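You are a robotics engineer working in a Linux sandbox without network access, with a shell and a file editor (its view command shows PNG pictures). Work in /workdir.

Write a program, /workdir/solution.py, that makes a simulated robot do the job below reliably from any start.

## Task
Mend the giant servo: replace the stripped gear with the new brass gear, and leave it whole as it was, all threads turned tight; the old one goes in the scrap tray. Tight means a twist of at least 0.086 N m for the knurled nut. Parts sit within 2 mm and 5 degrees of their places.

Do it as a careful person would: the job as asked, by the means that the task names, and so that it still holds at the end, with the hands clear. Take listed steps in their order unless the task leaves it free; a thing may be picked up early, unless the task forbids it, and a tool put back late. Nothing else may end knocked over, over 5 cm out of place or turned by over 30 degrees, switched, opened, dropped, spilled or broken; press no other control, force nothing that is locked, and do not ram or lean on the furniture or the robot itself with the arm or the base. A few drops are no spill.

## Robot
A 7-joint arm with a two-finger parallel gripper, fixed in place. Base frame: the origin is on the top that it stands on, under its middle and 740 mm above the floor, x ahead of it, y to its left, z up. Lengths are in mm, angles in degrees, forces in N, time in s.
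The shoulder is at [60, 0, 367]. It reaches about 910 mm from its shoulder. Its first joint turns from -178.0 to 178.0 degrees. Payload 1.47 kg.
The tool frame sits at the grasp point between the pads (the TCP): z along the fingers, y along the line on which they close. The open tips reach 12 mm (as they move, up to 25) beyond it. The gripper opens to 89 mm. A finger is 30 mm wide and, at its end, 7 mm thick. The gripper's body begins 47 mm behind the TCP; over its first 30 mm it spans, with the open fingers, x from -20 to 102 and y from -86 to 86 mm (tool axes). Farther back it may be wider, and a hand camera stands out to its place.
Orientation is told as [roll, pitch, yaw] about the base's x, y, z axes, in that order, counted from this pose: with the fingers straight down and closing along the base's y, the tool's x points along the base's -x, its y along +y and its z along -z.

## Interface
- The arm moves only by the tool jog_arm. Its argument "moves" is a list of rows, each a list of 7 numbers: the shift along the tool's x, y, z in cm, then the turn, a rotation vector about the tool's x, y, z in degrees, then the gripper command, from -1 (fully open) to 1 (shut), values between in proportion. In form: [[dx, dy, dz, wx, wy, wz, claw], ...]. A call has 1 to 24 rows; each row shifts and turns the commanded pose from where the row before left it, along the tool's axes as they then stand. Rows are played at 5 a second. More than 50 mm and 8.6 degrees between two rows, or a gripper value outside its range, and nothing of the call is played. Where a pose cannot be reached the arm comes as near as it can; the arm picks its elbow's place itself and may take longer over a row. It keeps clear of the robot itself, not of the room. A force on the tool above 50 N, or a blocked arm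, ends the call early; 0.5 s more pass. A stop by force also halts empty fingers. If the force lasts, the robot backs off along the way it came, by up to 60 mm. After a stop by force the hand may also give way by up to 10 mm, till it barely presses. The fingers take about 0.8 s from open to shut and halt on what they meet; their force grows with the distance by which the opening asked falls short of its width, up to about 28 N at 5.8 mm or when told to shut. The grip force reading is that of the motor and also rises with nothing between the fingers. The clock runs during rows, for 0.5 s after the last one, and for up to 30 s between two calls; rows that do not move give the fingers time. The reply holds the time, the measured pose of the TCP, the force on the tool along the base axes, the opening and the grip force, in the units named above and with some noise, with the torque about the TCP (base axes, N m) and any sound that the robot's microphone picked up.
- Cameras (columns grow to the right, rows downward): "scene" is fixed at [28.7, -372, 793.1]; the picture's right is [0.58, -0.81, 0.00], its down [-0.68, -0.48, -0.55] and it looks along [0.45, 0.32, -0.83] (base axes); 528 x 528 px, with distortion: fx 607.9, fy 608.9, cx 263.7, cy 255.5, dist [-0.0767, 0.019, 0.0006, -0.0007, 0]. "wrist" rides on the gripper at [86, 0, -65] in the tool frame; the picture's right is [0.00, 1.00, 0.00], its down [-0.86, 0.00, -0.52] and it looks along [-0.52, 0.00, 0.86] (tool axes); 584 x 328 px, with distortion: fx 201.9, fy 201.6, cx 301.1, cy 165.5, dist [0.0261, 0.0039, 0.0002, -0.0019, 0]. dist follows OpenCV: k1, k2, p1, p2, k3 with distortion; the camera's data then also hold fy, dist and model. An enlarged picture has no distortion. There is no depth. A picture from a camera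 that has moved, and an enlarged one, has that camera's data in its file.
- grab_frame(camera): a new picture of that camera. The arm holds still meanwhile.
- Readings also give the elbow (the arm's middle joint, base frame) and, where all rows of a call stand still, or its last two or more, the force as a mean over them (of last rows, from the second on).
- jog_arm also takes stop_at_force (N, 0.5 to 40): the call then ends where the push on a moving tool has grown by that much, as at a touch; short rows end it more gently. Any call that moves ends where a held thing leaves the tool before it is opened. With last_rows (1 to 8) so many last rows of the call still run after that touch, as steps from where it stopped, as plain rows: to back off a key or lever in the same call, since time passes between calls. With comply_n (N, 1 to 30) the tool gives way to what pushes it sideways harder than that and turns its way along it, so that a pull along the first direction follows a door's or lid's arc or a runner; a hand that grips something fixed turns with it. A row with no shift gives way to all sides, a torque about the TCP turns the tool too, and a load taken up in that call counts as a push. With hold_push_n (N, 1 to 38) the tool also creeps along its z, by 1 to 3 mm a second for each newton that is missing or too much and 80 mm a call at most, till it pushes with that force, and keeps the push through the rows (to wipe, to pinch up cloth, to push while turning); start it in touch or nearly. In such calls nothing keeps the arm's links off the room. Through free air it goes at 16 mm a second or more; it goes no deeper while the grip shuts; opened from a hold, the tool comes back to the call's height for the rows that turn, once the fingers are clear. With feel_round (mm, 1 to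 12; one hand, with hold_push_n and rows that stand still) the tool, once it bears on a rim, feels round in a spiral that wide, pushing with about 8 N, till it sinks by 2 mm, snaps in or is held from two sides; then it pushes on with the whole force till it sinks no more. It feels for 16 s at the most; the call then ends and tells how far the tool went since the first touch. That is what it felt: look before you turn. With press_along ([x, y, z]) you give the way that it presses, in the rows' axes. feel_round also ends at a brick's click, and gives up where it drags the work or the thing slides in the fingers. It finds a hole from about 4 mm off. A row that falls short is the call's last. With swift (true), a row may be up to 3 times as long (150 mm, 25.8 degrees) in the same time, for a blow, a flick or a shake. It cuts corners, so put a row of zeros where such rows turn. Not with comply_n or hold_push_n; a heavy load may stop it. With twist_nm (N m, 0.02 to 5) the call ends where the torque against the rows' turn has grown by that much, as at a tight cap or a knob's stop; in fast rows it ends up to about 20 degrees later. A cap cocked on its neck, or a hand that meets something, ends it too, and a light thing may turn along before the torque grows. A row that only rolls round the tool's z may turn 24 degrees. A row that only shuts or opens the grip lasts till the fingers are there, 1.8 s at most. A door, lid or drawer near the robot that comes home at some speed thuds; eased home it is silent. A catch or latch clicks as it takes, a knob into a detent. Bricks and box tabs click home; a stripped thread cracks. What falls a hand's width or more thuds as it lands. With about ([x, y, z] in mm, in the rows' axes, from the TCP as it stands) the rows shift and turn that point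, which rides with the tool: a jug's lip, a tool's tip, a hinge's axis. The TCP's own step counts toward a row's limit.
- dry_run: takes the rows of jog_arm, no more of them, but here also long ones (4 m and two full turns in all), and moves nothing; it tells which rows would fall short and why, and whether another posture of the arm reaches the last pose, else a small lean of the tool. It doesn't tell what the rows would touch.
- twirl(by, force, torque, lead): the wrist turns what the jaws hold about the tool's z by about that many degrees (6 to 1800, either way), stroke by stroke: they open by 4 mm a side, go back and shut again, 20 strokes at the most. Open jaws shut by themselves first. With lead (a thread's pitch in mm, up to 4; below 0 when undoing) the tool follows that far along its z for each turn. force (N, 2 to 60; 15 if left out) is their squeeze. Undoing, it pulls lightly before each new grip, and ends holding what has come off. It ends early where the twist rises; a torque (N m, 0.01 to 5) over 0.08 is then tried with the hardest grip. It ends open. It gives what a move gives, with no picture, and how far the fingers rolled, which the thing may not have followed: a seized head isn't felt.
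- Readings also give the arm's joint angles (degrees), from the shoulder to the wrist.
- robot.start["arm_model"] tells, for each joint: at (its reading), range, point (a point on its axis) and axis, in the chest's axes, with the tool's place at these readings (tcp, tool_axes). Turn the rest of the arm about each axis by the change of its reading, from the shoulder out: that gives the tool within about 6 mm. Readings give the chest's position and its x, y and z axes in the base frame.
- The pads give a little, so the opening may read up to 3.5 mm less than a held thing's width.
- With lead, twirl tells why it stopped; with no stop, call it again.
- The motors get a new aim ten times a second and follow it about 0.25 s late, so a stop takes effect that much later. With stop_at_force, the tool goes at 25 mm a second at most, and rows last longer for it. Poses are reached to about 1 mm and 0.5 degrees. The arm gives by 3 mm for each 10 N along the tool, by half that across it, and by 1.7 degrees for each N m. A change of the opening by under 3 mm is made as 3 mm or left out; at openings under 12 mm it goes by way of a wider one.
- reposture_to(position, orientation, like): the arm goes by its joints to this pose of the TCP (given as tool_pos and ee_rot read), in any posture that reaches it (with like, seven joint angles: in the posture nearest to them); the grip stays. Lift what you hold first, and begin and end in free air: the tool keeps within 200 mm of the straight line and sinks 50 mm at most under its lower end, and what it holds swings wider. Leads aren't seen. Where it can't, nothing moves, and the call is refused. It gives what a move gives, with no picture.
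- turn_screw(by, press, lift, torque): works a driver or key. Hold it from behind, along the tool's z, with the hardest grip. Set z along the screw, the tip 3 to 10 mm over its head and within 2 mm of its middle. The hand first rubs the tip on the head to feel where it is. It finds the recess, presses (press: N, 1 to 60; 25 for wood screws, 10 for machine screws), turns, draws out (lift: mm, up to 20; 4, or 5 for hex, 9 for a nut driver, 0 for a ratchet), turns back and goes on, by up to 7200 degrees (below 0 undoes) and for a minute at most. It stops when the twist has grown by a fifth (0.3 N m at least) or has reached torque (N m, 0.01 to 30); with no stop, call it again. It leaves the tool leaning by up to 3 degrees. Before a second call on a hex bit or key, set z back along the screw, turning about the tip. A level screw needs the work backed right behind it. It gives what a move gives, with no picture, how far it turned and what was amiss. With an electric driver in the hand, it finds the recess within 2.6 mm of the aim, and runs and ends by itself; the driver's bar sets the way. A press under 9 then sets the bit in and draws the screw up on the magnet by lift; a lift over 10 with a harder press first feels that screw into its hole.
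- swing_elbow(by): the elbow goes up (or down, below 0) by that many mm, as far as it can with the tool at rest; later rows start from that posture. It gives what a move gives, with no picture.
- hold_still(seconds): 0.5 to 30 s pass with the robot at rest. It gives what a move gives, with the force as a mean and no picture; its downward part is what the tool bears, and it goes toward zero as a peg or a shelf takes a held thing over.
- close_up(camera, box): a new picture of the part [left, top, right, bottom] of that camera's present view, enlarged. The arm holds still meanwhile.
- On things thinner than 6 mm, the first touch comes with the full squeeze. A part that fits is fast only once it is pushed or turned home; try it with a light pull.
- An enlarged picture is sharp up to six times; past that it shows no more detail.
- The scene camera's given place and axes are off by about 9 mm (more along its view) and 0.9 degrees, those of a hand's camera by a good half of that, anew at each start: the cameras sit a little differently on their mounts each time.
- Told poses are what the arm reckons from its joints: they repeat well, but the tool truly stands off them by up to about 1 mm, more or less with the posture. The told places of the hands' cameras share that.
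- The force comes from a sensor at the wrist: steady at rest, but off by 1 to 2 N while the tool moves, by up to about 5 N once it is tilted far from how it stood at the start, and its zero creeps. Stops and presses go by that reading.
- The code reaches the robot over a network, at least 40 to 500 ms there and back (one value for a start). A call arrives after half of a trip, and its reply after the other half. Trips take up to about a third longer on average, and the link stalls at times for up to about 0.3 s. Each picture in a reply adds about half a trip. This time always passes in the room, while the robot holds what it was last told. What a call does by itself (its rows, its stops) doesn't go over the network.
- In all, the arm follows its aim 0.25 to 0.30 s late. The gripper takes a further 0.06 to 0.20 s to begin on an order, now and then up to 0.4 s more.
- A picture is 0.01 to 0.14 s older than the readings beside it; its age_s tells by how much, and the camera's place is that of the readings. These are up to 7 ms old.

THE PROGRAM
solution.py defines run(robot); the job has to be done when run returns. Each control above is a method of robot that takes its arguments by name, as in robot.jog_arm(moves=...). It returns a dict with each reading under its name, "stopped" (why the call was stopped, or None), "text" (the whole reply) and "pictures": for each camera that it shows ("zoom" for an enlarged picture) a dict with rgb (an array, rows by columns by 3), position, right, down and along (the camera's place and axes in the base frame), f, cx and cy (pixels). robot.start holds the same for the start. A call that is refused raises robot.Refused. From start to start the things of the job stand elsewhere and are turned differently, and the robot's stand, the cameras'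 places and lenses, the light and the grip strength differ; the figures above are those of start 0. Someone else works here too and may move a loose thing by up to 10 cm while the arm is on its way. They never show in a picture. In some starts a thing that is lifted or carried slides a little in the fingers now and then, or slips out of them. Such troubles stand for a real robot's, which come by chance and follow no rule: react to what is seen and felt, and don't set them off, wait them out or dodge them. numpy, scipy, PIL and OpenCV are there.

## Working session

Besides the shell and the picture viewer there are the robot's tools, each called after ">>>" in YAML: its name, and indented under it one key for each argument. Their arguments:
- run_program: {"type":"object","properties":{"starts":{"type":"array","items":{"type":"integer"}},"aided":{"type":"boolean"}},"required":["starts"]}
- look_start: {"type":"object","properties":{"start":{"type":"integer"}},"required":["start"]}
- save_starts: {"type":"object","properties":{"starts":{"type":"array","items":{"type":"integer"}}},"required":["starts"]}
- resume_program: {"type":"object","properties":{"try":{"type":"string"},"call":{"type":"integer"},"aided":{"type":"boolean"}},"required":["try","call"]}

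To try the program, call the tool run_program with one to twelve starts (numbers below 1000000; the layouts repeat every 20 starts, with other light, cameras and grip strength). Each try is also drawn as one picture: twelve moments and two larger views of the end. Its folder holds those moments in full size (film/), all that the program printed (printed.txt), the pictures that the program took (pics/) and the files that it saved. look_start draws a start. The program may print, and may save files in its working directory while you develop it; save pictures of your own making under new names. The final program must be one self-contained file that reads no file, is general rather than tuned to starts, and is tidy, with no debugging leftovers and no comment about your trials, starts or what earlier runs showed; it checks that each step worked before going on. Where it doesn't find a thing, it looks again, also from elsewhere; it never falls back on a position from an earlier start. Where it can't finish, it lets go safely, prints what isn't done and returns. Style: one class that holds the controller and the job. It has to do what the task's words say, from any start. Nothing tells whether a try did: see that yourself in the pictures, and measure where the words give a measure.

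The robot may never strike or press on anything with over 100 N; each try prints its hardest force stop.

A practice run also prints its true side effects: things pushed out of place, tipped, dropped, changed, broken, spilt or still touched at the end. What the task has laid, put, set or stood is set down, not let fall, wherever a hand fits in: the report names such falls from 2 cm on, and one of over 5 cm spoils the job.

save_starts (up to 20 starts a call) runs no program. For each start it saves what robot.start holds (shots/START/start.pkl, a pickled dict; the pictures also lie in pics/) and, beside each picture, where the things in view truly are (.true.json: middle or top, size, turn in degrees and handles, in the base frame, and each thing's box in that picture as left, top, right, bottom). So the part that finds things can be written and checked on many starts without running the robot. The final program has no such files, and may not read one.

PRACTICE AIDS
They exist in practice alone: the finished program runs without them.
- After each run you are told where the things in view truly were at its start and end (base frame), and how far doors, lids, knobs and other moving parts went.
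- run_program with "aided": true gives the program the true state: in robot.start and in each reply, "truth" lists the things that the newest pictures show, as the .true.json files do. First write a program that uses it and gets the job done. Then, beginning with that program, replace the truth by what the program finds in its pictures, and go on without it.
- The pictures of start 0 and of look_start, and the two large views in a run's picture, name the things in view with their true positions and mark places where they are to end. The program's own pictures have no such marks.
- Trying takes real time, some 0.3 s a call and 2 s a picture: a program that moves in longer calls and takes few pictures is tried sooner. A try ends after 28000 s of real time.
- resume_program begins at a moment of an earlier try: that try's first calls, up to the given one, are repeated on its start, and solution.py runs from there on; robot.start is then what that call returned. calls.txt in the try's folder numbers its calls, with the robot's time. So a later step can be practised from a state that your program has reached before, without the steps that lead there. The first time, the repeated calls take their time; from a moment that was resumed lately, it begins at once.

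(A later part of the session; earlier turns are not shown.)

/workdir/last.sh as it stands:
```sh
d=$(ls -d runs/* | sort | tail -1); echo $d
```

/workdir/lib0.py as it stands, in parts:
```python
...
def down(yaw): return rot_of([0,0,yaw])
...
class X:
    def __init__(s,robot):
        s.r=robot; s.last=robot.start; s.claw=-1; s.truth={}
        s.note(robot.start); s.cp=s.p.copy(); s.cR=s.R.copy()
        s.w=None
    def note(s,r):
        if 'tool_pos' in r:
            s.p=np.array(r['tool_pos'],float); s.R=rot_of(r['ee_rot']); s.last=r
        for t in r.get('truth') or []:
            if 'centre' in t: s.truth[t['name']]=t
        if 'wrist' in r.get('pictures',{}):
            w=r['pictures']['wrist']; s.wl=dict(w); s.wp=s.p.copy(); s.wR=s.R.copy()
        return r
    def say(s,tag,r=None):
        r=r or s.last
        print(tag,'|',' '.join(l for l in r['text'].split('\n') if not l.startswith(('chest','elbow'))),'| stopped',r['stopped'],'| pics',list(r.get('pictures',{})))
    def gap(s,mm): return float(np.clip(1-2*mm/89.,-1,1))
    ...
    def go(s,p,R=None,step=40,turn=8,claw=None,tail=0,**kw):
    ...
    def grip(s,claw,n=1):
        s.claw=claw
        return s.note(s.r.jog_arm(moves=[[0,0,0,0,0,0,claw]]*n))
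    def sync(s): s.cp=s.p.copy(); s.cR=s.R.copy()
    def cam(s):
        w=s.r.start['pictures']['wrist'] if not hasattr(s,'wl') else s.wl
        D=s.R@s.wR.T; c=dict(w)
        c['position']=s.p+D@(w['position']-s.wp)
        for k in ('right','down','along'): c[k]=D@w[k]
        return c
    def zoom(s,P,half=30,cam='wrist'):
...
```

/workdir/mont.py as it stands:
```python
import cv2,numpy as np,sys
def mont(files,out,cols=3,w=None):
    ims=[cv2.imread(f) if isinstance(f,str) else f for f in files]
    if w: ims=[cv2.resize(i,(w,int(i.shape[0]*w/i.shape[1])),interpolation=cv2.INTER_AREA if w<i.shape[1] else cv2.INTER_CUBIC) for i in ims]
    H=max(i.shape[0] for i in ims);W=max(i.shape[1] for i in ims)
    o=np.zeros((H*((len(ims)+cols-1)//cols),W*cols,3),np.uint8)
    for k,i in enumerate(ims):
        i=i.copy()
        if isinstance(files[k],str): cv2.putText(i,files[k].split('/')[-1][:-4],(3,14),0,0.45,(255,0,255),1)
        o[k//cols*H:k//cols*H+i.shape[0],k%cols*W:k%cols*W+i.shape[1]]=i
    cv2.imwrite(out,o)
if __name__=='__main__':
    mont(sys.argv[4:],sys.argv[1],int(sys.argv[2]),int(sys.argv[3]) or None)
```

View /workdir/my/a.png

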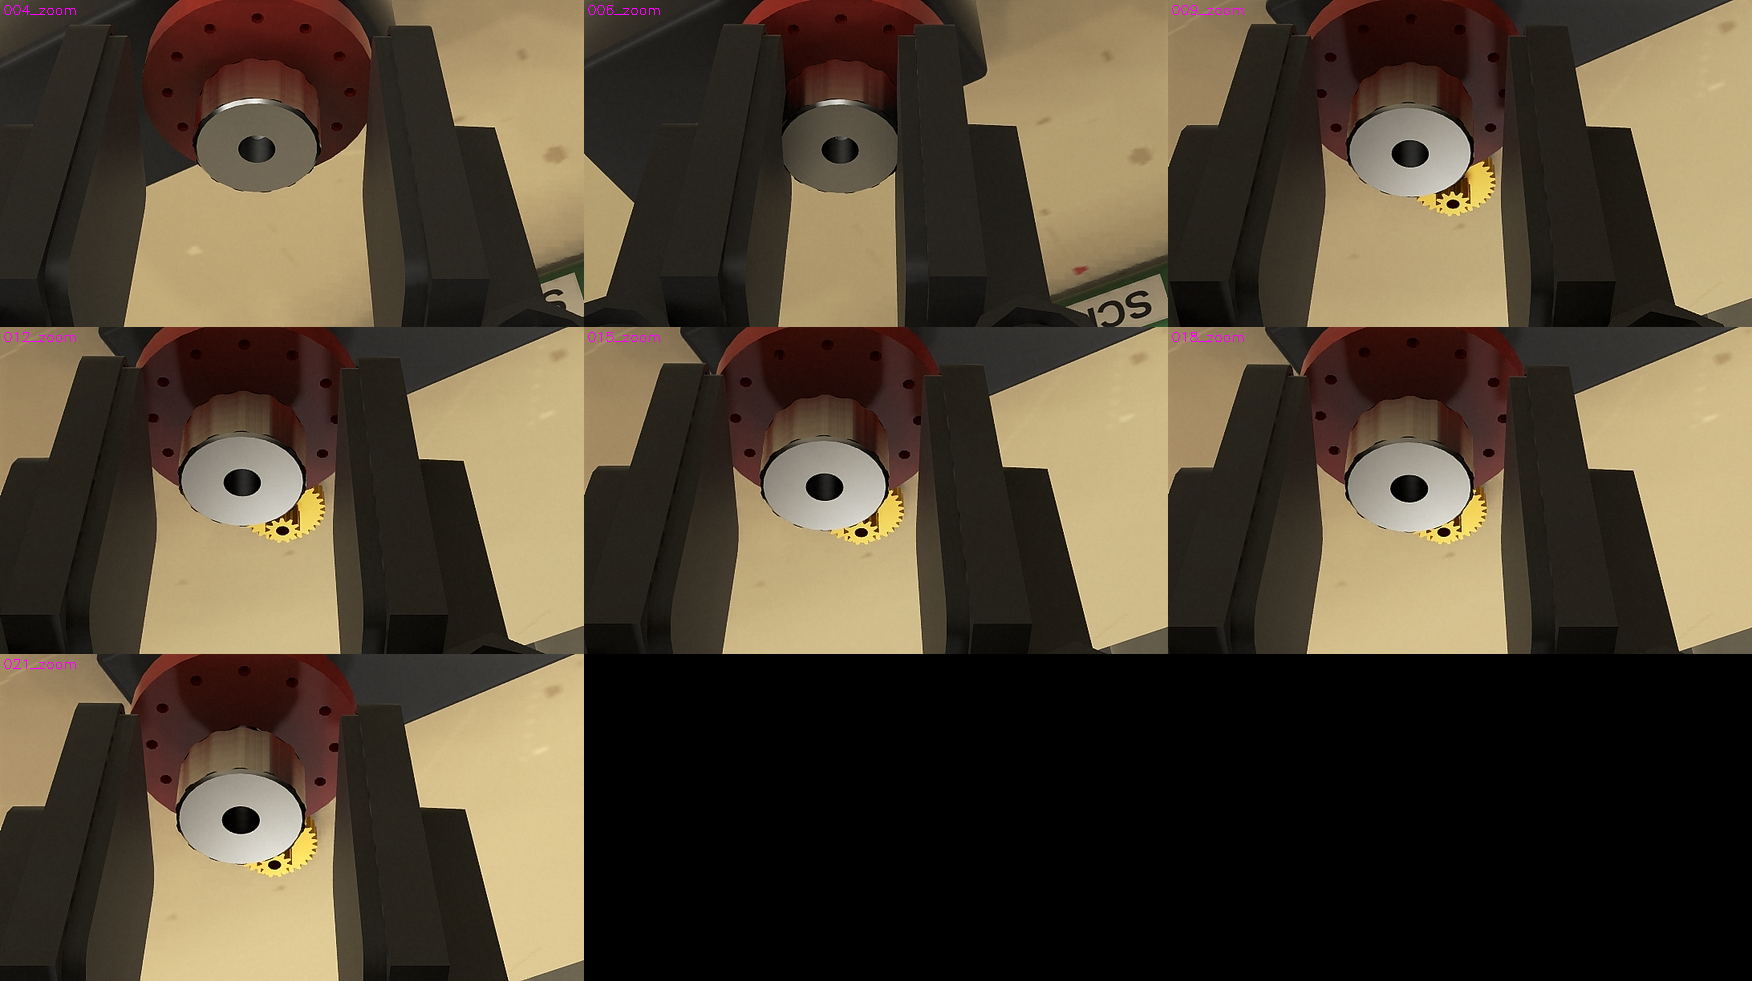

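```bash
cd /workdir; python3 - <<'E'
s=open('lib0.py').read()
s=s.replace("s.note(robot.start); s.cp","s.note(robot.start)\n        if 'arm_model' not in robot.start: s.note(robot.grab_frame(camera='wrist')); s.claw=s.gap(s.last['finger_gap']) if s.last['finger_force']<3 else 1\n        s.cp")
s=s.replace("w=s.r.start['pictures']['wrist'] if not hasattr(s,'wl') else s.wl","w=s.wl")
s=s.replace("if not l.startswith(('chest','elbow'))),'| stopped',r['stopped'],'| pics',list(r.get('pictures',{})))","if not l.startswith(('chest','elbow','joint'))).replace('wrist_','').replace('finger_',''),'| stopped',r['stopped'])")
s+='''    def t(s,*names):
        for k,t in s.truth.items():
            if any(n in k for n in names) or not names: print('   T',k,t['centre'],t['size'],t['yaw'],t['tilt'],t['foot_top_z'])
'''
open('lib0.py','w').write(s)
E
cat > e3.py <<'E'
def run(robot):
    x=X(robot); T=x.truth
    n=np.array([464,-202,90.])
    x.say('s')
    x.go([464,-202,113],down(-120),tail=2); x.say('a')
    r=x.note(robot.twirl(by=-1800,lead=-0.7,force=20)); x.say('twirl')
    print(r.keys())
    x.zoom(n,22); x.t()
    x.claw=1 if r['finger_force']>5 else x.gap(24); x.sync()
    x.go(x.p+[0,0,10],step=2,stop_at_force=5);x.say('up')
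    x.zoom(n,22); x.t()
    x.go(x.p+[0,0,20],step=5,stop_at_force=5);x.say('up')
    x.zoom(n,22); x.t()
E
cat lib0.py e3.py > solution.py; cat > v.sh <<'E'
d=$(bash last.sh); echo $d; cat $d/printed.txt | cut -c1-${2:-420}; python3 mont.py my/a.png 3 0 $(ls $d/pics/*zoom.png | tail -n ${1:-12})
E
```

```text
(no output)
```

>>> resume_program:
  try: "005_start12"
  call: 15
  aided: true

```text
start 12: the program crashed; ended at 209 s after 2 calls; force stops 0; side effects: giant nut is still touched; picture: runs/006_start12/film.png
truly, at the start (base frame, mm): brass gear middle [424.0, -286.0, 8.0], turned -145.0 degrees; round servo horn middle [464.0, -202.0, 78.0], turned 0.0 degrees; gear cover middle [480.0, -202.0, 60.0], turned 0.0 degrees; knurled nut middle [464.0, -202.0, 87.0], turned 0.0 degrees; scrap tray top [480.0, -2.0, 4.0], turned 0.0 degrees; pin board middle [270.0, -192.0, 9.0], turned 0.0 degrees; scrap tray middle [480.0, -2.0, 13.0], turned 0.0 degrees
truly, at the end (base frame, mm): brass gear middle [424.0, -286.0, 8.0], turned -145.0 degrees; round servo horn middle [464.0, -202.0, 78.0], turned 0.0 degrees; gear cover middle [480.0, -202.0, 60.0], turned 0.0 degrees; knurled nut middle [464.0, -202.0, 97.0], turned 102.0 degrees; scrap tray top [480.0, -2.0, 4.0], turned 0.0 degrees; pin board middle [270.0, -192.0, 9.0], turned 0.0 degrees; scrap tray middle [480.0, -2.0, 13.0], turned 0.0 degrees; small battery light middle [780.0, -182.0, 50.0], turned 98.0 degrees; leaflet middle [511.0, 167.0, 133.0], turned 3.0 degrees
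s | 4.61 times; it has an f, cx and cy of its own | stopped None
a | time: 174.6 tool_pos: [464.5, -202.3, 113.3] ee_rot: [0.2, 0.0, -119.9] force: [0.0, 0.3, -0.2] mean force: [0.21, 0.21, -0.32] torque: [-0.03, 0.0, 0.02] gap: 88.4 force: 0.0 | stopped None
twirl | time: 209.3 tool_pos: [463.7, -201.6, 118.9] ee_rot: [-0.1, -0.1, -10.0] force: [0.1, 0.2, -0.4] torque: [-0.03, 0.02, 0.0] gap: 14.8 force: 28.1 fingers rolled: -470.0 strokes: 4 stopped: it has come off its thread and is still held | stopped it has come off its thread and is still held
dict_keys(['stopped', 'text', 'time', 'tool_pos', 'ee_rot', 'wrist_force', 'wrist_torque', 'finger_gap', 'finger_force', 'joint angles', 'elbow', 'chest position', 'chest axes', 'fingers rolled', 'strokes', 'truth', 'pictures'])
Traceback (most recent call last):
  File "solution.py", line 80, in run
    x.zoom(n,22); x.t()
    ~~~~~~^^^^^^
  File "solution.py", line 63, in zoom
    c=s.cam() if cam=='wrist' else s.r.start['pictures']['scene']
      ~~~~~^^
  File "solution.py", line 57, in cam
    w=s.wl
      ^^^^
AttributeError: 'X' object has no attribute 'wl'. Did you mean: 'w'?
```

```bash
cd /workdir; bash v.sh
```

```text
runs/006_start12
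s | 4.61 times; it has an f, cx and cy of its own | stopped None
a | time: 174.6 tool_pos: [464.5, -202.3, 113.3] ee_rot: [0.2, 0.0, -119.9] force: [0.0, 0.3, -0.2] mean force: [0.21, 0.21, -0.32] torque: [-0.03, 0.0, 0.02] gap: 88.4 force: 0.0 | stopped None
twirl | time: 209.3 tool_pos: [463.7, -201.6, 118.9] ee_rot: [-0.1, -0.1, -10.0] force: [0.1, 0.2, -0.4] torque: [-0.03, 0.02, 0.0] gap: 14.8 force: 28.1 fingers rolled: -470.0 strokes: 4 stopped: it has come off its thread and is still held | stopped it has come off its thread and is still held
dict_keys(['stopped', 'text', 'time', 'tool_pos', 'ee_rot', 'wrist_force', 'wrist_torque', 'finger_gap', 'finger_force', 'joint angles', 'elbow', 'chest position', 'chest axes', 'fingers rolled', 'strokes', 'truth', 'pictures'])
Traceback (most recent call last):
  File "solution.py", line 80, in run
    x.zoom(n,22); x.t()
    ~~~~~~^^^^^^
  File "solution.py", line 63, in zoom
    c=s.cam() if cam=='wrist' else s.r.start['pictures']['scene']
      ~~~~~^^
  File "solution.py", line 57, in cam
    w=s.wl
      ^^^^
AttributeError: 'X' object has no attribute 'wl'. Did you mean: 'w'?
```

View /workdir/my/a.png

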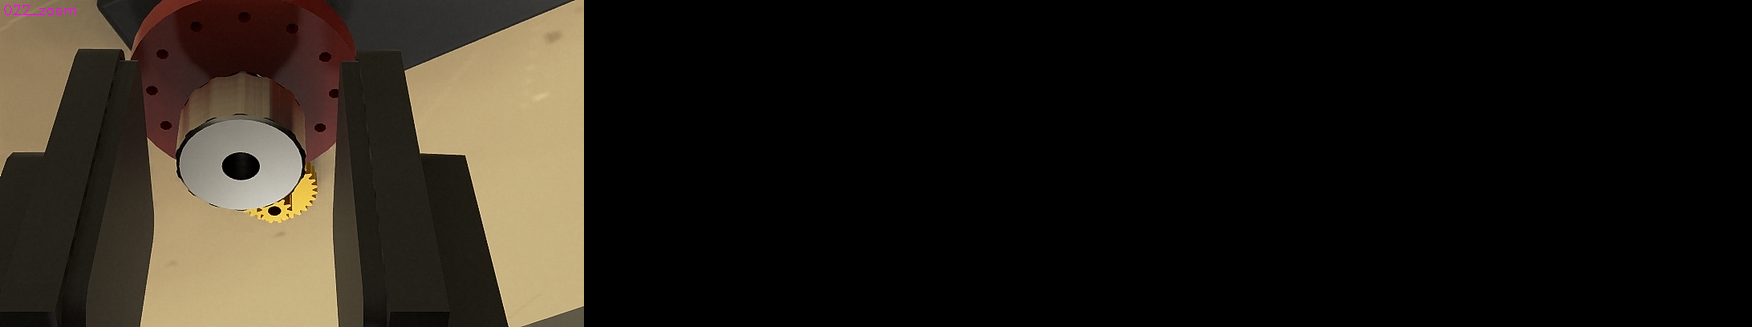

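```bash
cd /workdir; sed -i "s/if 'arm_model' not in robot.start:/if 'wrist' not in robot.start.get('pictures',{}) or 'tool_pos' not in robot.start:/" lib0.py; tail -3 runs/006_start12/calls.txt
cat > e3.py <<'E'
def run(robot):
    x=X(robot); T=x.truth
    n=np.array([464,-202,90.])
    x.say('s'); x.claw=1
    x.go(x.p+[0,0,25],step=5,stop_at_force=5);x.say('up')
    x.zoom(n+[0,0,10],28); x.t()
    x.go([560,-290,140],down(0)); x.go([560,-290,40]); x.go([560,-290,20],step=2,stop_at_force=3); x.say('touch'); x.t('nut')
    x.grip(x.gap(30),2); x.say('open'); x.go([560,-290,140],claw=x.gap(50)); x.zoom([560,-290,5],25); x.t('nut')
    x.go([464,-202,140],down(0)); x.zoom([464,-202,82],20)
    x.go([464,-202,140],down(90)); x.go([464,-232,120],down(90)); x.zoom([464,-202,82],20)
    x.go([464,-202,120],down(0)); x.go([464,-202,99.3],step=5,stop_at_force=4,tail=2); x.say('horn'); x.zoom([464,-202,82],25)
    x.grip(1,3); x.say('grip'); x.zoom([464,-202,82],25)
    for i in range(8):
        x.go(x.cp+[0,0,1.5],tail=2); x.say('up'); x.t('horn','cover')
    x.go(x.cp+[0,0,25],step=5,stop_at_force=10); x.say('up')
    x.zoom([464,-202,92],35); x.t()
    x.go([620,-290,140],down(0)); x.go([620,-290,40]); x.go([620,-290,20],step=2,stop_at_force=3); x.say('touch'); x.t('horn')
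    x.grip(x.gap(50),2); x.say('open'); x.go([620,-290,70],claw=x.gap(50)); x.zoom([620,-290,5],20); x.t('horn')
    x.go([620,-290,140]); x.go([464,-202,130],down(0)); x.zoom([464,-202,78],20)
    x.go([464,-202,130],down(90),claw=-1); x.go([474,-242,110],down(90)); x.zoom([464,-202,78],20); x.zoom([480,-202,58],40)
E
cat lib0.py e3.py > solution.py
```

```text
15 173.2 s close_up
16 174.6 s jog_arm
17 209.3 s twirl
```

>>> resume_program:
  try: "006_start12"
  call: 17
  aided: true

```text
start 12: the program ran to its end; ended at 263 s after 42 calls; force stops 0; side effects: none; picture: runs/007_start12/film.png
truly, at the start (base frame, mm): brass gear middle [424.0, -286.0, 8.0], turned -145.0 degrees; round servo horn middle [464.0, -202.0, 78.0], turned 0.0 degrees; gear cover middle [480.0, -202.0, 60.0], turned 0.0 degrees; knurled nut middle [464.0, -202.0, 87.0], turned 0.0 degrees; scrap tray top [480.0, -2.0, 4.0], turned 0.0 degrees; pin board middle [270.0, -192.0, 9.0], turned 0.0 degrees; scrap tray middle [480.0, -2.0, 13.0], turned 0.0 degrees
truly, at the end (base frame, mm): brass gear middle [424.0, -286.0, 8.0], turned -145.0 degrees; output gear middle [464.0, -202.0, 65.0], turned 0.0 degrees; round servo horn middle [464.0, -202.0, 78.0], turned 0.0 degrees; gear cover middle [480.0, -202.0, 60.0], turned 0.0 degrees; knurled nut middle [560.0, -291.0, 6.0], turned 112.0 degrees; scrap tray top [480.0, -2.0, 4.0], turned 0.0 degrees; pin board middle [270.0, -192.0, 9.0], turned 0.0 degrees; scrap tray middle [480.0, -2.0, 13.0], turned 0.0 degrees; small battery light middle [780.0, -182.0, 50.0], turned 98.0 degrees; leaflet middle [511.0, 167.0, 133.0], turned 3.0 degrees
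 [480.0, -202.0, 60.0] [64.0, 33.0, 27.0] 0.0 0 [46.0, 73.0]
up | time: 240.9 tool_pos: [485.4, -195.4, 123.6] ee_rot: [0.0, 0.0, -71.5] force: [0.5, -0.1, -0.4] mean force: [0.32, 0.03, -0.33] torque: [0.02, 0.08, 0.0] gap: 0.0 force: 22.5 | stopped None
   T round servo horn [464.0, -202.0, 78.0] [32.0, 32.0, 8.0] 0.0 0 [74.0, 82.0]
   T gear cover [480.0, -202.0, 60.0] [64.0, 33.0, 27.0] 0.0 0 [46.0, 73.0]
up | time: 242.3 tool_pos: [485.4, -195.3, 125.6] ee_rot: [0.0, 0.0, -71.5] force: [0.3, 0.0, -0.6] mean force: [0.32, 0.18, -0.48] torque: [0.0, 0.06, 0.0] gap: 0.0 force: 22.2 | stopped None
   T round servo horn [464.0, -202.0, 78.0] [32.0, 32.0, 8.0] 0.0 0 [74.0, 82.0]
   T gear cover [480.0, -202.0, 60.0] [64.0, 33.0, 27.0] 0.0 0 [46.0, 73.0]
up | time: 243.7 tool_pos: [485.5, -195.3, 126.6] ee_rot: [0.0, 0.0, -71.5] force: [0.3, 0.3, -0.5] mean force: [0.27, 0.16, -0.46] torque: [-0.03, 0.04, 0.0] gap: 0.0 force: 22.9 | stopped None
   T round servo horn [464.0, -202.0, 78.0] [32.0, 32.0, 8.0] 0.0 0 [74.0, 82.0]
   T gear cover [480.0, -202.0, 60.0] [64.0, 33.0, 27.0] 0.0 0 [46.0, 73.0]
up | time: 245.6 tool_pos: [485.8, -195.6, 152.2] ee_rot: [0.0, 0.0, -71.5] force: [0.3, -0.1, -0.4] torque: [0.02, 0.04, 0.0] gap: 0.0 force: 23.0 | stopped None
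   T brass gear [424.0, -286.0, 8.0] [21.0, 20.0, 16.0] -145.0 0 [0.0, 16.0]
   T round servo horn [464.0, -202.0, 78.0] [32.0, 32.0, 8.0] 0.0 0 [74.0, 82.0]
   T gear cover [480.0, -202.0, 60.0] [64.0, 33.0, 27.0] 0.0 0 [46.0, 73.0]
   T knurled nut [560.0, -291.0, 6.0] [16.0, 16.0, 11.0] 112.0 0 [0.0, 11.0]
   T pin board [270.0, -192.0, 9.0] [170.0, 50.0, 17.0] 0.0 0 [0.0, 17.0]
   T scrap tray [480.0, -2.0, 13.0] [110.0, 85.0, 25.0] 0.0 0 [0.0, 25.0]
   T small battery light [780.0, -182.0, 50.0] [89.0, 70.0, 100.0] 98.0 0 [0.0, 100.0]
   T leaflet [511.0, 167.0, 133.0] [420.0, 193.0, 265.0] 3.0 0 [0.0, 265.0]
   T output gear [464.0, -202.0, 65.0] [25.0, 24.0, 31.0] 0.0 0 [49.0, 80.0]
touch | time: 251.8 tool_pos: [451.2, -370.8, 36.0] ee_rot: [0.0, 0.0, -71.5] force: [0.2, 0.2, -0.6] torque: [-0.04, 0.03, 0.0] gap: 0.0 force: 23.2 | stopped None
   T round servo horn [464.0, -202.0, 78.0] [32.0, 32.0, 8.0] 0.0 0 [74.0, 82.0]
open | time: 253.5 tool_pos: [451.2, -370.8, 36.1] ee_rot: [0.0, 0.0, -71.5] force: [0.3, 0.1, -0.4] mean force: [0.29, 0.02, -0.39] torque: [-0.02, 0.03, 0.0] gap: 49.6 force: 0.1 | stopped None
   T round servo horn [464.0, -202.0, 78.0] [32.0, 32.0, 8.0] 0.0 0 [74.0, 82.0]
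```

```bash
cd /workdir; bash v.sh
```

```text
runs/007_start12
s | time: 209.3 tool_pos: [463.6, -201.7, 119.1] ee_rot: [-0.1, -0.1, -10.0] force: [0.1, 0.2, -0.4] torque: [-0.03, 0.02, 0.0] gap: 14.8 force: 28.2 fingers rolled: -470.0 strokes: 4 stopped: it has come off its thread and is still held | stopped it has come off its thread and is still held
up | time: 211.5 tool_pos: [463.3, -201.4, 144.3] ee_rot: [-0.1, -0.1, -10.0] force: [0.2, 0.1, -0.3] torque: [-0.01, 0.03, 0.0] gap: 14.8 force: 28.0 | stopped None
   T brass gear [424.0, -286.0, 8.0] [21.0, 20.0, 16.0] -145.0 0 [0.0, 16.0]
   T round servo horn [464.0, -202.0, 78.0] [32.0, 32.0, 8.0] 0.0 0 [74.0, 82.0]
   T gear cover [480.0, -202.0, 60.0] [64.0, 33.0, 27.0] 0.0 0 [46.0, 73.0]
   T knurled nut [464.0, -202.0, 122.0] [16.0, 16.0, 11.0] 102.0 0 [116.0, 127.0]
   T pin board [270.0, -192.0, 9.0] [170.0, 50.0, 17.0] 0.0 0 [0.0, 17.0]
   T scrap tray [480.0, -2.0, 13.0] [110.0, 85.0, 25.0] 0.0 0 [0.0, 25.0]
   T small battery light [780.0, -182.0, 50.0] [89.0, 70.0, 100.0] 98.0 0 [0.0, 100.0]
   T leaflet [511.0, 167.0, 133.0] [420.0, 193.0, 265.0] 3.0 0 [0.0, 265.0]
   T output gear [464.0, -202.0, 65.0] [25.0, 24.0, 31.0] 0.0 0 [49.0, 80.0]
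touch | time: 217.1 tool_pos: [559.9, -290.3, 28.6] ee_rot: [0.0, 0.0, -0.1] force: [0.1, 0.2, -0.2] torque: [-0.01, 0.03, 0.0] gap: 14.8 force: 27.9 stopped in row 8: the force on the tool changed by as much as was asked; the commanded pose now lies on the row's line, as far along as the tool got | stopped stopped in row 8: the force on the tool changed by as much as was asked; the commanded pose now lies on the row
   T knurled nut [560.0, -291.0, 6.0] [16.0, 16.0, 11.0] 112.0 0 [0.0, 11.0]
open | time: 218.7 tool_pos: [559.9, -290.3, 28.6] ee_rot: [-0.1, 0.0, -0.1] force: [0.4, -0.1, -0.1] mean force: [0.32, 0.05, -0.12] torque: [0.01, 0.08, 0.0] gap: 29.9 force: 0.1 | stopped None
   T knurled nut [560.0, -291.0, 6.0] [16.0, 16.0, 11.0] 112.0 0 [0.0, 11.0]
horn | time: 230.2 tool_pos: [485.0, -195.2, 115.0] ee_rot: [0.0, 0.0, -71.5] force: [0.4, 0.2, 0.0] mean force: [0.41, 0.14, -0.2] torque: [-0.02, 0.04, 0.0] gap: 49.9 force: 0.1 | stopped None
grip | time: 232.5 tool_pos: [485.0, -195.2, 115.0] ee_rot: [0.0, 0.0, -71.5] force: [0.3, 0.3, -0.2] mean force: [0.33, 0.09, -0.11] torque: [-0.05, 0.04, 0.0] gap: 0.0 force: 22.5 | stopped None
up | time: 234.2 tool_pos: [484.8, -195.3, 115.9] ee_rot: [0.0, 0.0, -71.5] force: [0.5, 0.0, -0.3] mean force: [0.3, 0.09, -0.2] torque: [-0.01, 0.05, 0.0] gap: 0.0 force: 23.0 | stopped None
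   T round servo horn [464.0, -202.0, 78.0] [32.0, 32.0, 8.0] 0.0 0 [74.0, 82.0]
   T gear cover [480.0, -202.0, 60.0] [64.0, 33.0, 27.0] 0.0 0 [46.0, 73.0]
up | time: 235.5 tool_pos: [485.7, -195.9, 118.4] ee_rot: [0.0, 0.0, -71.5] force: [0.4, 0.1, -0.4] mean force: [0.29, 0.08, -0.39] torque: [-0.01, 0.05, 0.0] gap: 0.0 force: 23.5 | stopped None
   T round servo horn [464.0, -202.0, 78.0] [32.0, 32.0, 8.0] 0.0 0 [74.0, 82.0]
   T gear cover [480.0, -202.0, 60.0] [64.0, 33.0, 27.0] 0.0 0 [46.0, 73.0]
up | time: 236.8 tool_pos: [485.7, -195.8, 119.2] ee_rot: [0.0, 0.0, -71.5] force: [0.4, 0.2, -0.3] mean force: [0.41, 0.09, -0.33] torque: [-0.02, 0.06, 0.0] gap: 0.0 force: 23.0 | stopped None
   T round servo horn [464.0, -202.0, 78.0] [32.0, 32.0, 8.0] 0.0 0 [74.0, 82.0]
   T gear cover [480.0, -202.0, 60.0] [64.0, 33.0, 27.0] 0.0 0 [46.0, 73.0]
up | time: 238.2 tool_pos: [485.3, -195.6, 120.2] ee_rot: [0.0, 0.0, -71.5] force: [0.4, 0.2, -0.4] mean force: [0.36, 0.18, -0.37] torque: [-0.03, 0.05, -0.01] gap: 0.0 force: 22.3 | stopped None
   T round servo horn [464.0, -202.0, 78.0] [32.0, 32.0, 8.0] 0.0 0 [74.0, 82.0]
   T gear cover [480.0, -202.0, 60.0] [64.0, 33.0, 27.0] 0.0 0 [46.0, 73.0]
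up | time: 239.6 tool_pos: [485.4, -195.5, 122.3] ee_rot: [0.0, 0.0, -71.5] force: [0.2, 0.1, -0.3] mean force: [0.3, 0.02, -0.41] torque: [-0.01, 0.04, 0.0] gap: 0.0 force: 22.8 | stopped None
   T round servo horn [464.0, -202.0, 78.0] [32.0, 32.0, 8.0] 0.0 0 [74.0, 82.0]
   T gear cover [480.0, -202.0, 60.0] [64.0, 33.0, 27.0] 0.0 0 [46.0, 73.0]
up | time: 240.9 tool_pos: [485.4, -195.4, 123.6] ee_rot: [0.0, 0.0, -71.5] force: [0.5, -0.1, -0.4] mean force: [0.32, 0.03, -0.33] torque: [0.02, 0.08, 0.0] gap: 0.0 force: 22.5 | stopped None
   T round servo horn [464.0, -202.0, 78.0] [32.0, 32.0, 8.0] 0.0 0 [74.0, 82.0]
   T gear cover [480.0, -202.0, 60.0] [64.0, 33.0, 27.0] 0.0 0 [46.0, 73.0]
up | time: 242.3 tool_pos: [485.4, -195.3, 125.6] ee_rot: [0.0, 0.0, -71.5] force: [0.3, 0.0, -0.6] mean force: [0.32, 0.18, -0.48] torque: [0.0, 0.06, 0.0] gap: 0.0 force: 22.2 | stopped None
   T round servo horn [464.0, -202.0, 78.0] [32.0, 32.0, 8.0] 0.0 0 [74.0, 82.0]
   T gear cover [480.0, -202.0, 60.0] [64.0, 33.0, 27.0] 0.0 0 [46.0, 73.0]
up | time: 243.7 tool_pos: [485.5, -195.3, 126.6] ee_rot: [0.0, 0.0, -71.5] force: [0.3, 0.3, -0.5] mean force: [0.27, 0.16, -0.46] torque: [-0.03, 0.04, 0.0] gap: 0.0 force: 22.9 | stopped None
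   T round servo horn [464.0, -202.0, 78.0] [32.0, 32.0, 8.0] 0.0 0 [74.0, 82.0]
   T gear cover [480.0, -202.0, 60.0] [64.0, 33.0, 27.0] 0.0 0 [46.0, 73.0]
up | time: 245.6 tool_pos: [485.8, -195.6, 152.2] ee_rot: [0.0, 0.0, -71.5] force: [0.3, -0.1, -0.4] torque: [0.02, 0.04, 0.0] gap: 0.0 force: 23.0 | stopped None
   T brass gear [424.0, -286.0, 8.0] [21.0, 20.0, 16.0] -145.0 0 [0.0, 16.0]
   T round servo horn [464.0, -202.0, 78.0] [32.0, 32.0, 8.0] 0.0 0 [74.0, 82.0]
   T gear cover [480.0, -202.0, 60.0] [64.0, 33.0, 27.0] 0.0 0 [46.0, 73.0]
   T knurled nut [560.0, -291.0, 6.0] [16.0, 16.0, 11.0] 112.0 0 [0.0, 11.0]
   T pin board [270.0, -192.0, 9.0] [170.0, 50.0, 17.0] 0.0 0 [0.0, 17.0]
   T scrap tray [480.0, -2.0, 13.0] [110.0, 85.0, 25.0] 0.0 0 [0.0, 25.0]
   T small battery light [780.0, -182.0, 50.0] [89.0, 70.0, 100.0] 98.0 0 [0.0, 100.0]
   T leaflet [511.0, 167.0, 133.0] [420.0, 193.0, 265.0] 3.0 0 [0.0, 265.0]
   T output gear [464.0, -202.0, 65.0] [25.0, 24.0, 31.0] 0.0 0 [49.0, 80.0]
touch | time: 251.8 tool_pos: [451.2, -370.8, 36.0] ee_rot: [0.0, 0.0, -71.5] force: [0.2, 0.2, -0.6] torque: [-0.04, 0.03, 0.0] gap: 0.0 force: 23.2 | stopped None
   T round servo horn [464.0, -202.0, 78.0] [32.0, 32.0, 8.0] 0.0 0 [74.0, 82.0]
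open | time: 253.5 tool_pos: [451.2, -370.8, 36.1] ee_rot: [0.0, 0.0, -71.5] force: [0.3, 0.1, -0.4] mean force: [0.29, 0.02, -0.39] torque: [-0.02, 0.03, 0.0] gap: 49.6 force: 0.1 | stopped None
   T round servo horn [464.0, -202.0, 78.0] [32.0, 32.0, 8.0] 0.0 0 [74.0, 82.0]
```

View /workdir/my/a.png

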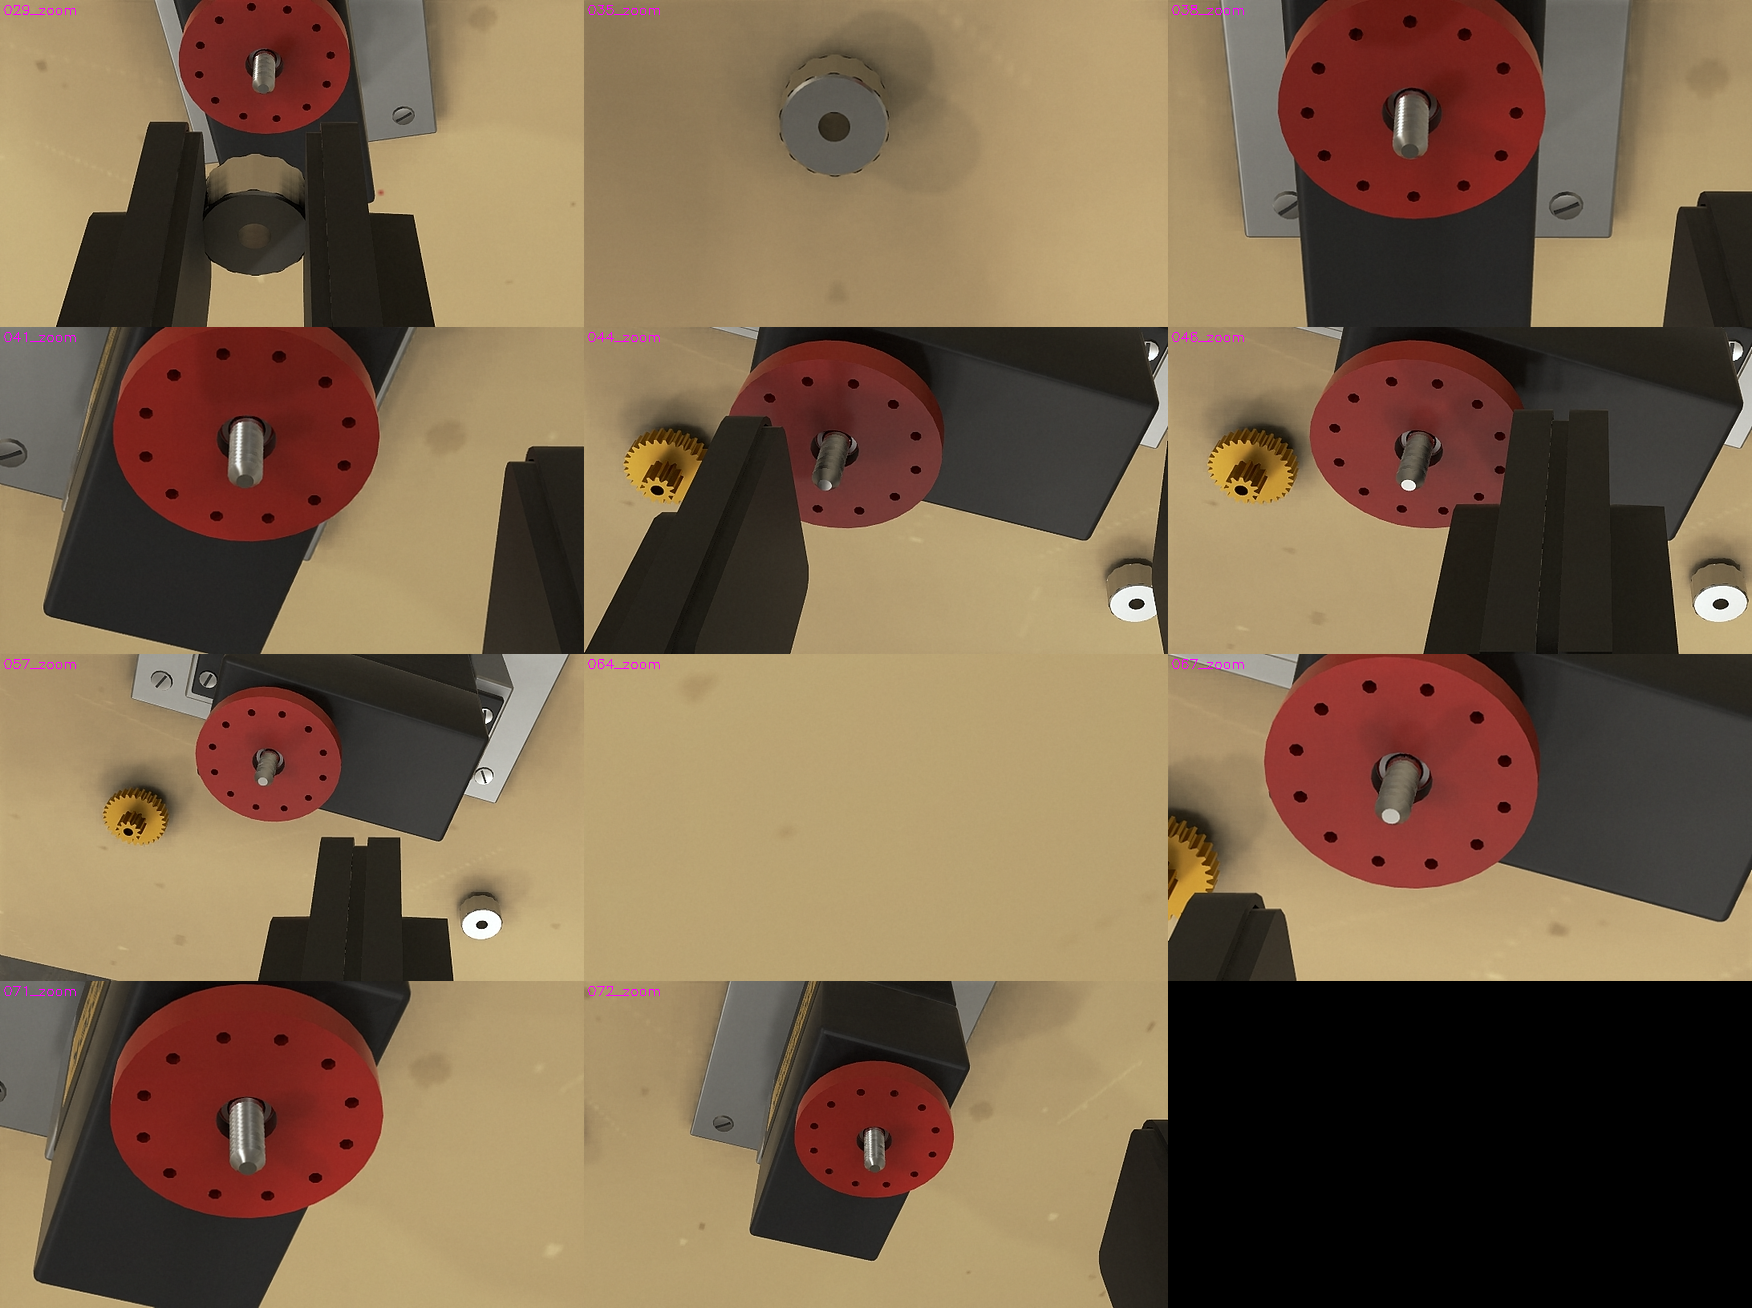

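```bash
cd /workdir; python3 - <<'E'
s=open('lib0.py').read()
s+='''    def yaw(s): return np.degrees(np.arctan2(-s.cR[1,0],-s.cR[0,0]))
    def to(s,p,yaw=None,claw=None,step=40):
        p=np.array(p,float); y0=s.yaw(); d=0
        if yaw is not None:
            j7=s.last['joint angles'][6]+np.degrees(np.arctan2(p[1],p[0])-np.arctan2(s.p[1],s.p[0]))
            d=(yaw-y0+180)%360-180
            if abs(j7-d)>168: d-=360*np.sign(d)
        k=int(abs(d)//150)+1; p0=s.cp.copy()
        for i in range(1,k+1): r=s.go(p0+(p-p0)*i/k,down(y0+d*i/k),claw=claw,step=step)
        return r
    def fine(s,p,tol=0.25,n=5):
        p=np.array(p,float)
        for i in range(n):
            e=p-s.p
            if np.linalg.norm(e)<tol: break
            s.go(s.cp+e,tail=1)
        print('fine',i,(p-s.p).round(2),'cmd off',(s.cp-p).round(2)); s.cp=p
'''
open('lib0.py','w').write(s)
E
sed -n 18,30p runs/007_start12/calls.txt
cat > e3.py <<'E'
def run(robot):
    x=X(robot); T=x.truth
    x.to([464,-202,140],90,claw=x.gap(50)); x.say('a')
    x.go([464,-202,110]); x.go([464,-202,99.6],step=5,stop_at_force=4,tail=2); x.say('horn'); x.zoom([464,-202,82],25)
    x.grip(1,3); x.say('grip'); x.zoom([464,-202,82],25)
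    for i in range(7):
        x.go(x.cp+[0,0,1.5],tail=2); x.say('up'); x.t('horn')
    x.go(x.cp+[0,0,25],step=5,stop_at_force=10); x.say('up')
    x.zoom([464,-202,92],35); x.t('horn','cover','outp')
    x.go([620,-290,140]); x.go([620,-290,40]); x.go([620,-290,20],step=2,stop_at_force=3); x.say('touch'); x.t('horn')
    x.grip(x.gap(50),2); x.say('open'); x.go([620,-290,70],claw=x.gap(50)); x.zoom([620,-290,5],20); x.t('horn')
    x.go([620,-290,140]); x.to([464,-202,130],0); x.zoom([464,-202,78],20)
    x.to([464,-202,130],90,claw=-1); x.go([474,-242,110]); x.zoom([464,-202,78],20); x.zoom([480,-202,58],40)
    x.to([484,-202,130],180,claw=x.gap(55)); x.go([484,-202,82],step=5,stop_at_force=4,tail=2); x.say('cover'); x.zoom([480,-202,70],35)
    x.grip(1,3); x.say('grip')
    for i in range(5):
        x.go(x.cp+[0,0,1.5],tail=2); x.say('up'); x.t('cover')
    x.go(x.cp+[0,0,50],step=5,stop_at_force=10); x.say('up'); x.t('cover','gear')
    x.go([560,-120,140]); x.go([560,-120,50]); x.go([560,-120,20],step=2,stop_at_force=3); x.say('touch'); x.t('cover')
    x.grip(x.gap(55),2); x.say('open'); x.go([560,-120,140]); x.zoom([560,-120,15],40); x.t('cover')
    x.to([480,-202,130],90,claw=-1); x.zoom([480,-202,60],35); x.go([480,-252,110]); x.zoom([480,-202,62],35); x.t()
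E
cat lib0.py e3.py > solution.py
```

```text
18 209.6 s grab_frame
19 211.5 s jog_arm
20 211.7 s close_up
21 213.5 s jog_arm
22 214.8 s jog_arm
23 217.1 s jog_arm
24 218.7 s jog_arm
25 220.0 s jog_arm
26 220.2 s close_up
27 221.9 s jog_arm
28 222.1 s close_up
29 223.7 s jog_arm
30 224.7 s jog_arm
```

>>> resume_program:
  try: "007_start12"
  call: 25
  aided: true

```text
start 12: the program ran to its end; ended at 307 s after 52 calls; force stops 0; side effects: none; picture: runs/008_start12/film.png
truly, at the start (base frame, mm): brass gear middle [424.0, -286.0, 8.0], turned -145.0 degrees; round servo horn middle [464.0, -202.0, 78.0], turned 0.0 degrees; gear cover middle [480.0, -202.0, 60.0], turned 0.0 degrees; knurled nut middle [464.0, -202.0, 87.0], turned 0.0 degrees; scrap tray top [480.0, -2.0, 4.0], turned 0.0 degrees; pin board middle [270.0, -192.0, 9.0], turned 0.0 degrees; scrap tray middle [480.0, -2.0, 13.0], turned 0.0 degrees
truly, at the end (base frame, mm): motor gear middle [496.0, -202.0, 54.0], turned 0.0 degrees; brass gear middle [424.0, -286.0, 8.0], turned -145.0 degrees; output gear middle [464.0, -202.0, 65.0], turned 0.0 degrees; round servo horn middle [621.0, -290.0, 4.0], turned 0.0 degrees; gear cover middle [556.0, -121.0, 14.0], turned 0.0 degrees; knurled nut middle [560.0, -291.0, 6.0], turned 112.0 degrees; stripped gear middle [481.0, -202.0, 57.0], turned 0.0 degrees; scrap tray top [480.0, -2.0, 4.0], turned 0.0 degrees; pin board middle [270.0, -192.0, 9.0], turned 0.0 degrees; scrap tray middle [480.0, -2.0, 13.0], turned 0.0 degrees; small battery light middle [780.0, -182.0, 50.0], turned 98.0 degrees; leaflet middle [511.0, 167.0, 133.0], turned 3.0 degrees
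force: [0.49, 0.05, -0.45] torque: [0.01, 0.05, 0.01] gap: 32.8 force: 28.0 | stopped None
   T gear cover [480.0, -202.0, 65.0] [64.0, 33.0, 27.0] 0.0 0 [52.0, 79.0]
up | time: 289.9 tool_pos: [483.9, -201.3, 89.8] ee_rot: [-0.1, 0.1, -180.0] force: [0.6, 0.1, -0.2] mean force: [0.46, 0.07, -0.46] torque: [-0.01, 0.1, -0.01] gap: 32.8 force: 27.5 | stopped None
   T gear cover [480.0, -202.0, 67.0] [64.0, 33.0, 27.0] 0.0 0 [54.0, 81.0]
up | time: 292.6 tool_pos: [483.7, -202.1, 140.1] ee_rot: [-0.1, 0.1, -180.0] force: [0.6, 0.1, -0.3] torque: [0.0, 0.1, 0.01] gap: 32.8 force: 27.9 | stopped None
   T brass gear [424.0, -286.0, 8.0] [21.0, 20.0, 16.0] -145.0 0 [0.0, 16.0]
   T gear cover [480.0, -203.0, 118.0] [64.0, 33.0, 27.0] 0.0 0 [104.0, 131.0]
   T output gear [464.0, -202.0, 65.0] [25.0, 24.0, 31.0] 0.0 0 [49.0, 80.0]
touch | time: 298.1 tool_pos: [559.9, -119.8, 36.2] ee_rot: [-0.1, 0.1, -180.0] force: [1.0, 0.2, 0.5] torque: [-0.02, 0.13, 0.02] gap: 32.8 force: 27.9 stopped in row 10: the force on the tool changed by as much as was asked; the commanded pose now lies on the row's line, as far along as the tool got | stopped stopped in row 10: the force on the tool changed by as much as was asked; the commanded pose now lies on the row's line, as far along as the tool got
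   T gear cover [556.0, -121.0, 14.0] [64.0, 33.0, 27.0] 0.0 0 [0.0, 27.0]
open | time: 299.6 tool_pos: [559.9, -119.8, 36.1] ee_rot: [-0.1, 0.1, -180.0] force: [0.8, 0.2, -0.2] mean force: [0.68, 0.22, -0.01] torque: [-0.03, 0.12, 0.01] gap: 55.1 force: 0.1 | stopped None
   T gear cover [556.0, -121.0, 14.0] [64.0, 33.0, 27.0] 0.0 0 [0.0, 27.0]
   T brass gear [424.0, -286.0, 8.0] [21.0, 20.0, 16.0] -145.0 0 [0.0, 16.0]
   T round servo horn [621.0, -290.0, 4.0] [32.0, 32.0, 8.0] 0.0 0 [0.0, 8.0]
   T gear cover [556.0, -121.0, 14.0] [64.0, 33.0, 27.0] 0.0 0 [0.0, 27.0]
   T knurled nut [560.0, -291.0, 6.0] [16.0, 16.0, 11.0] 112.0 0 [0.0, 11.0]
   T small battery light [780.0, -182.0, 50.0] [89.0, 70.0, 100.0] 98.0 0 [0.0, 100.0]
   T scrap tray [480.0, -2.0, 13.0] [110.0, 85.0, 25.0] 0.0 0 [0.0, 25.0]
   T pin board [270.0, -192.0, 9.0] [170.0, 50.0, 17.0] 0.0 0 [0.0, 17.0]
   T output gear [464.0, -202.0, 65.0] [25.0, 24.0, 31.0] 0.0 0 [49.0, 80.0]
   T leaflet [511.0, 167.0, 133.0] [420.0, 193.0, 265.0] 3.0 0 [0.0, 265.0]
   T motor gear [496.0, -202.0, 54.0] [22.0, 21.0, 10.0] 0.0 0 [49.0, 59.0]
   T stripped gear [481.0, -202.0, 57.0] [21.0, 20.0, 16.0] 0.0 0 [49.0, 65.0]
```

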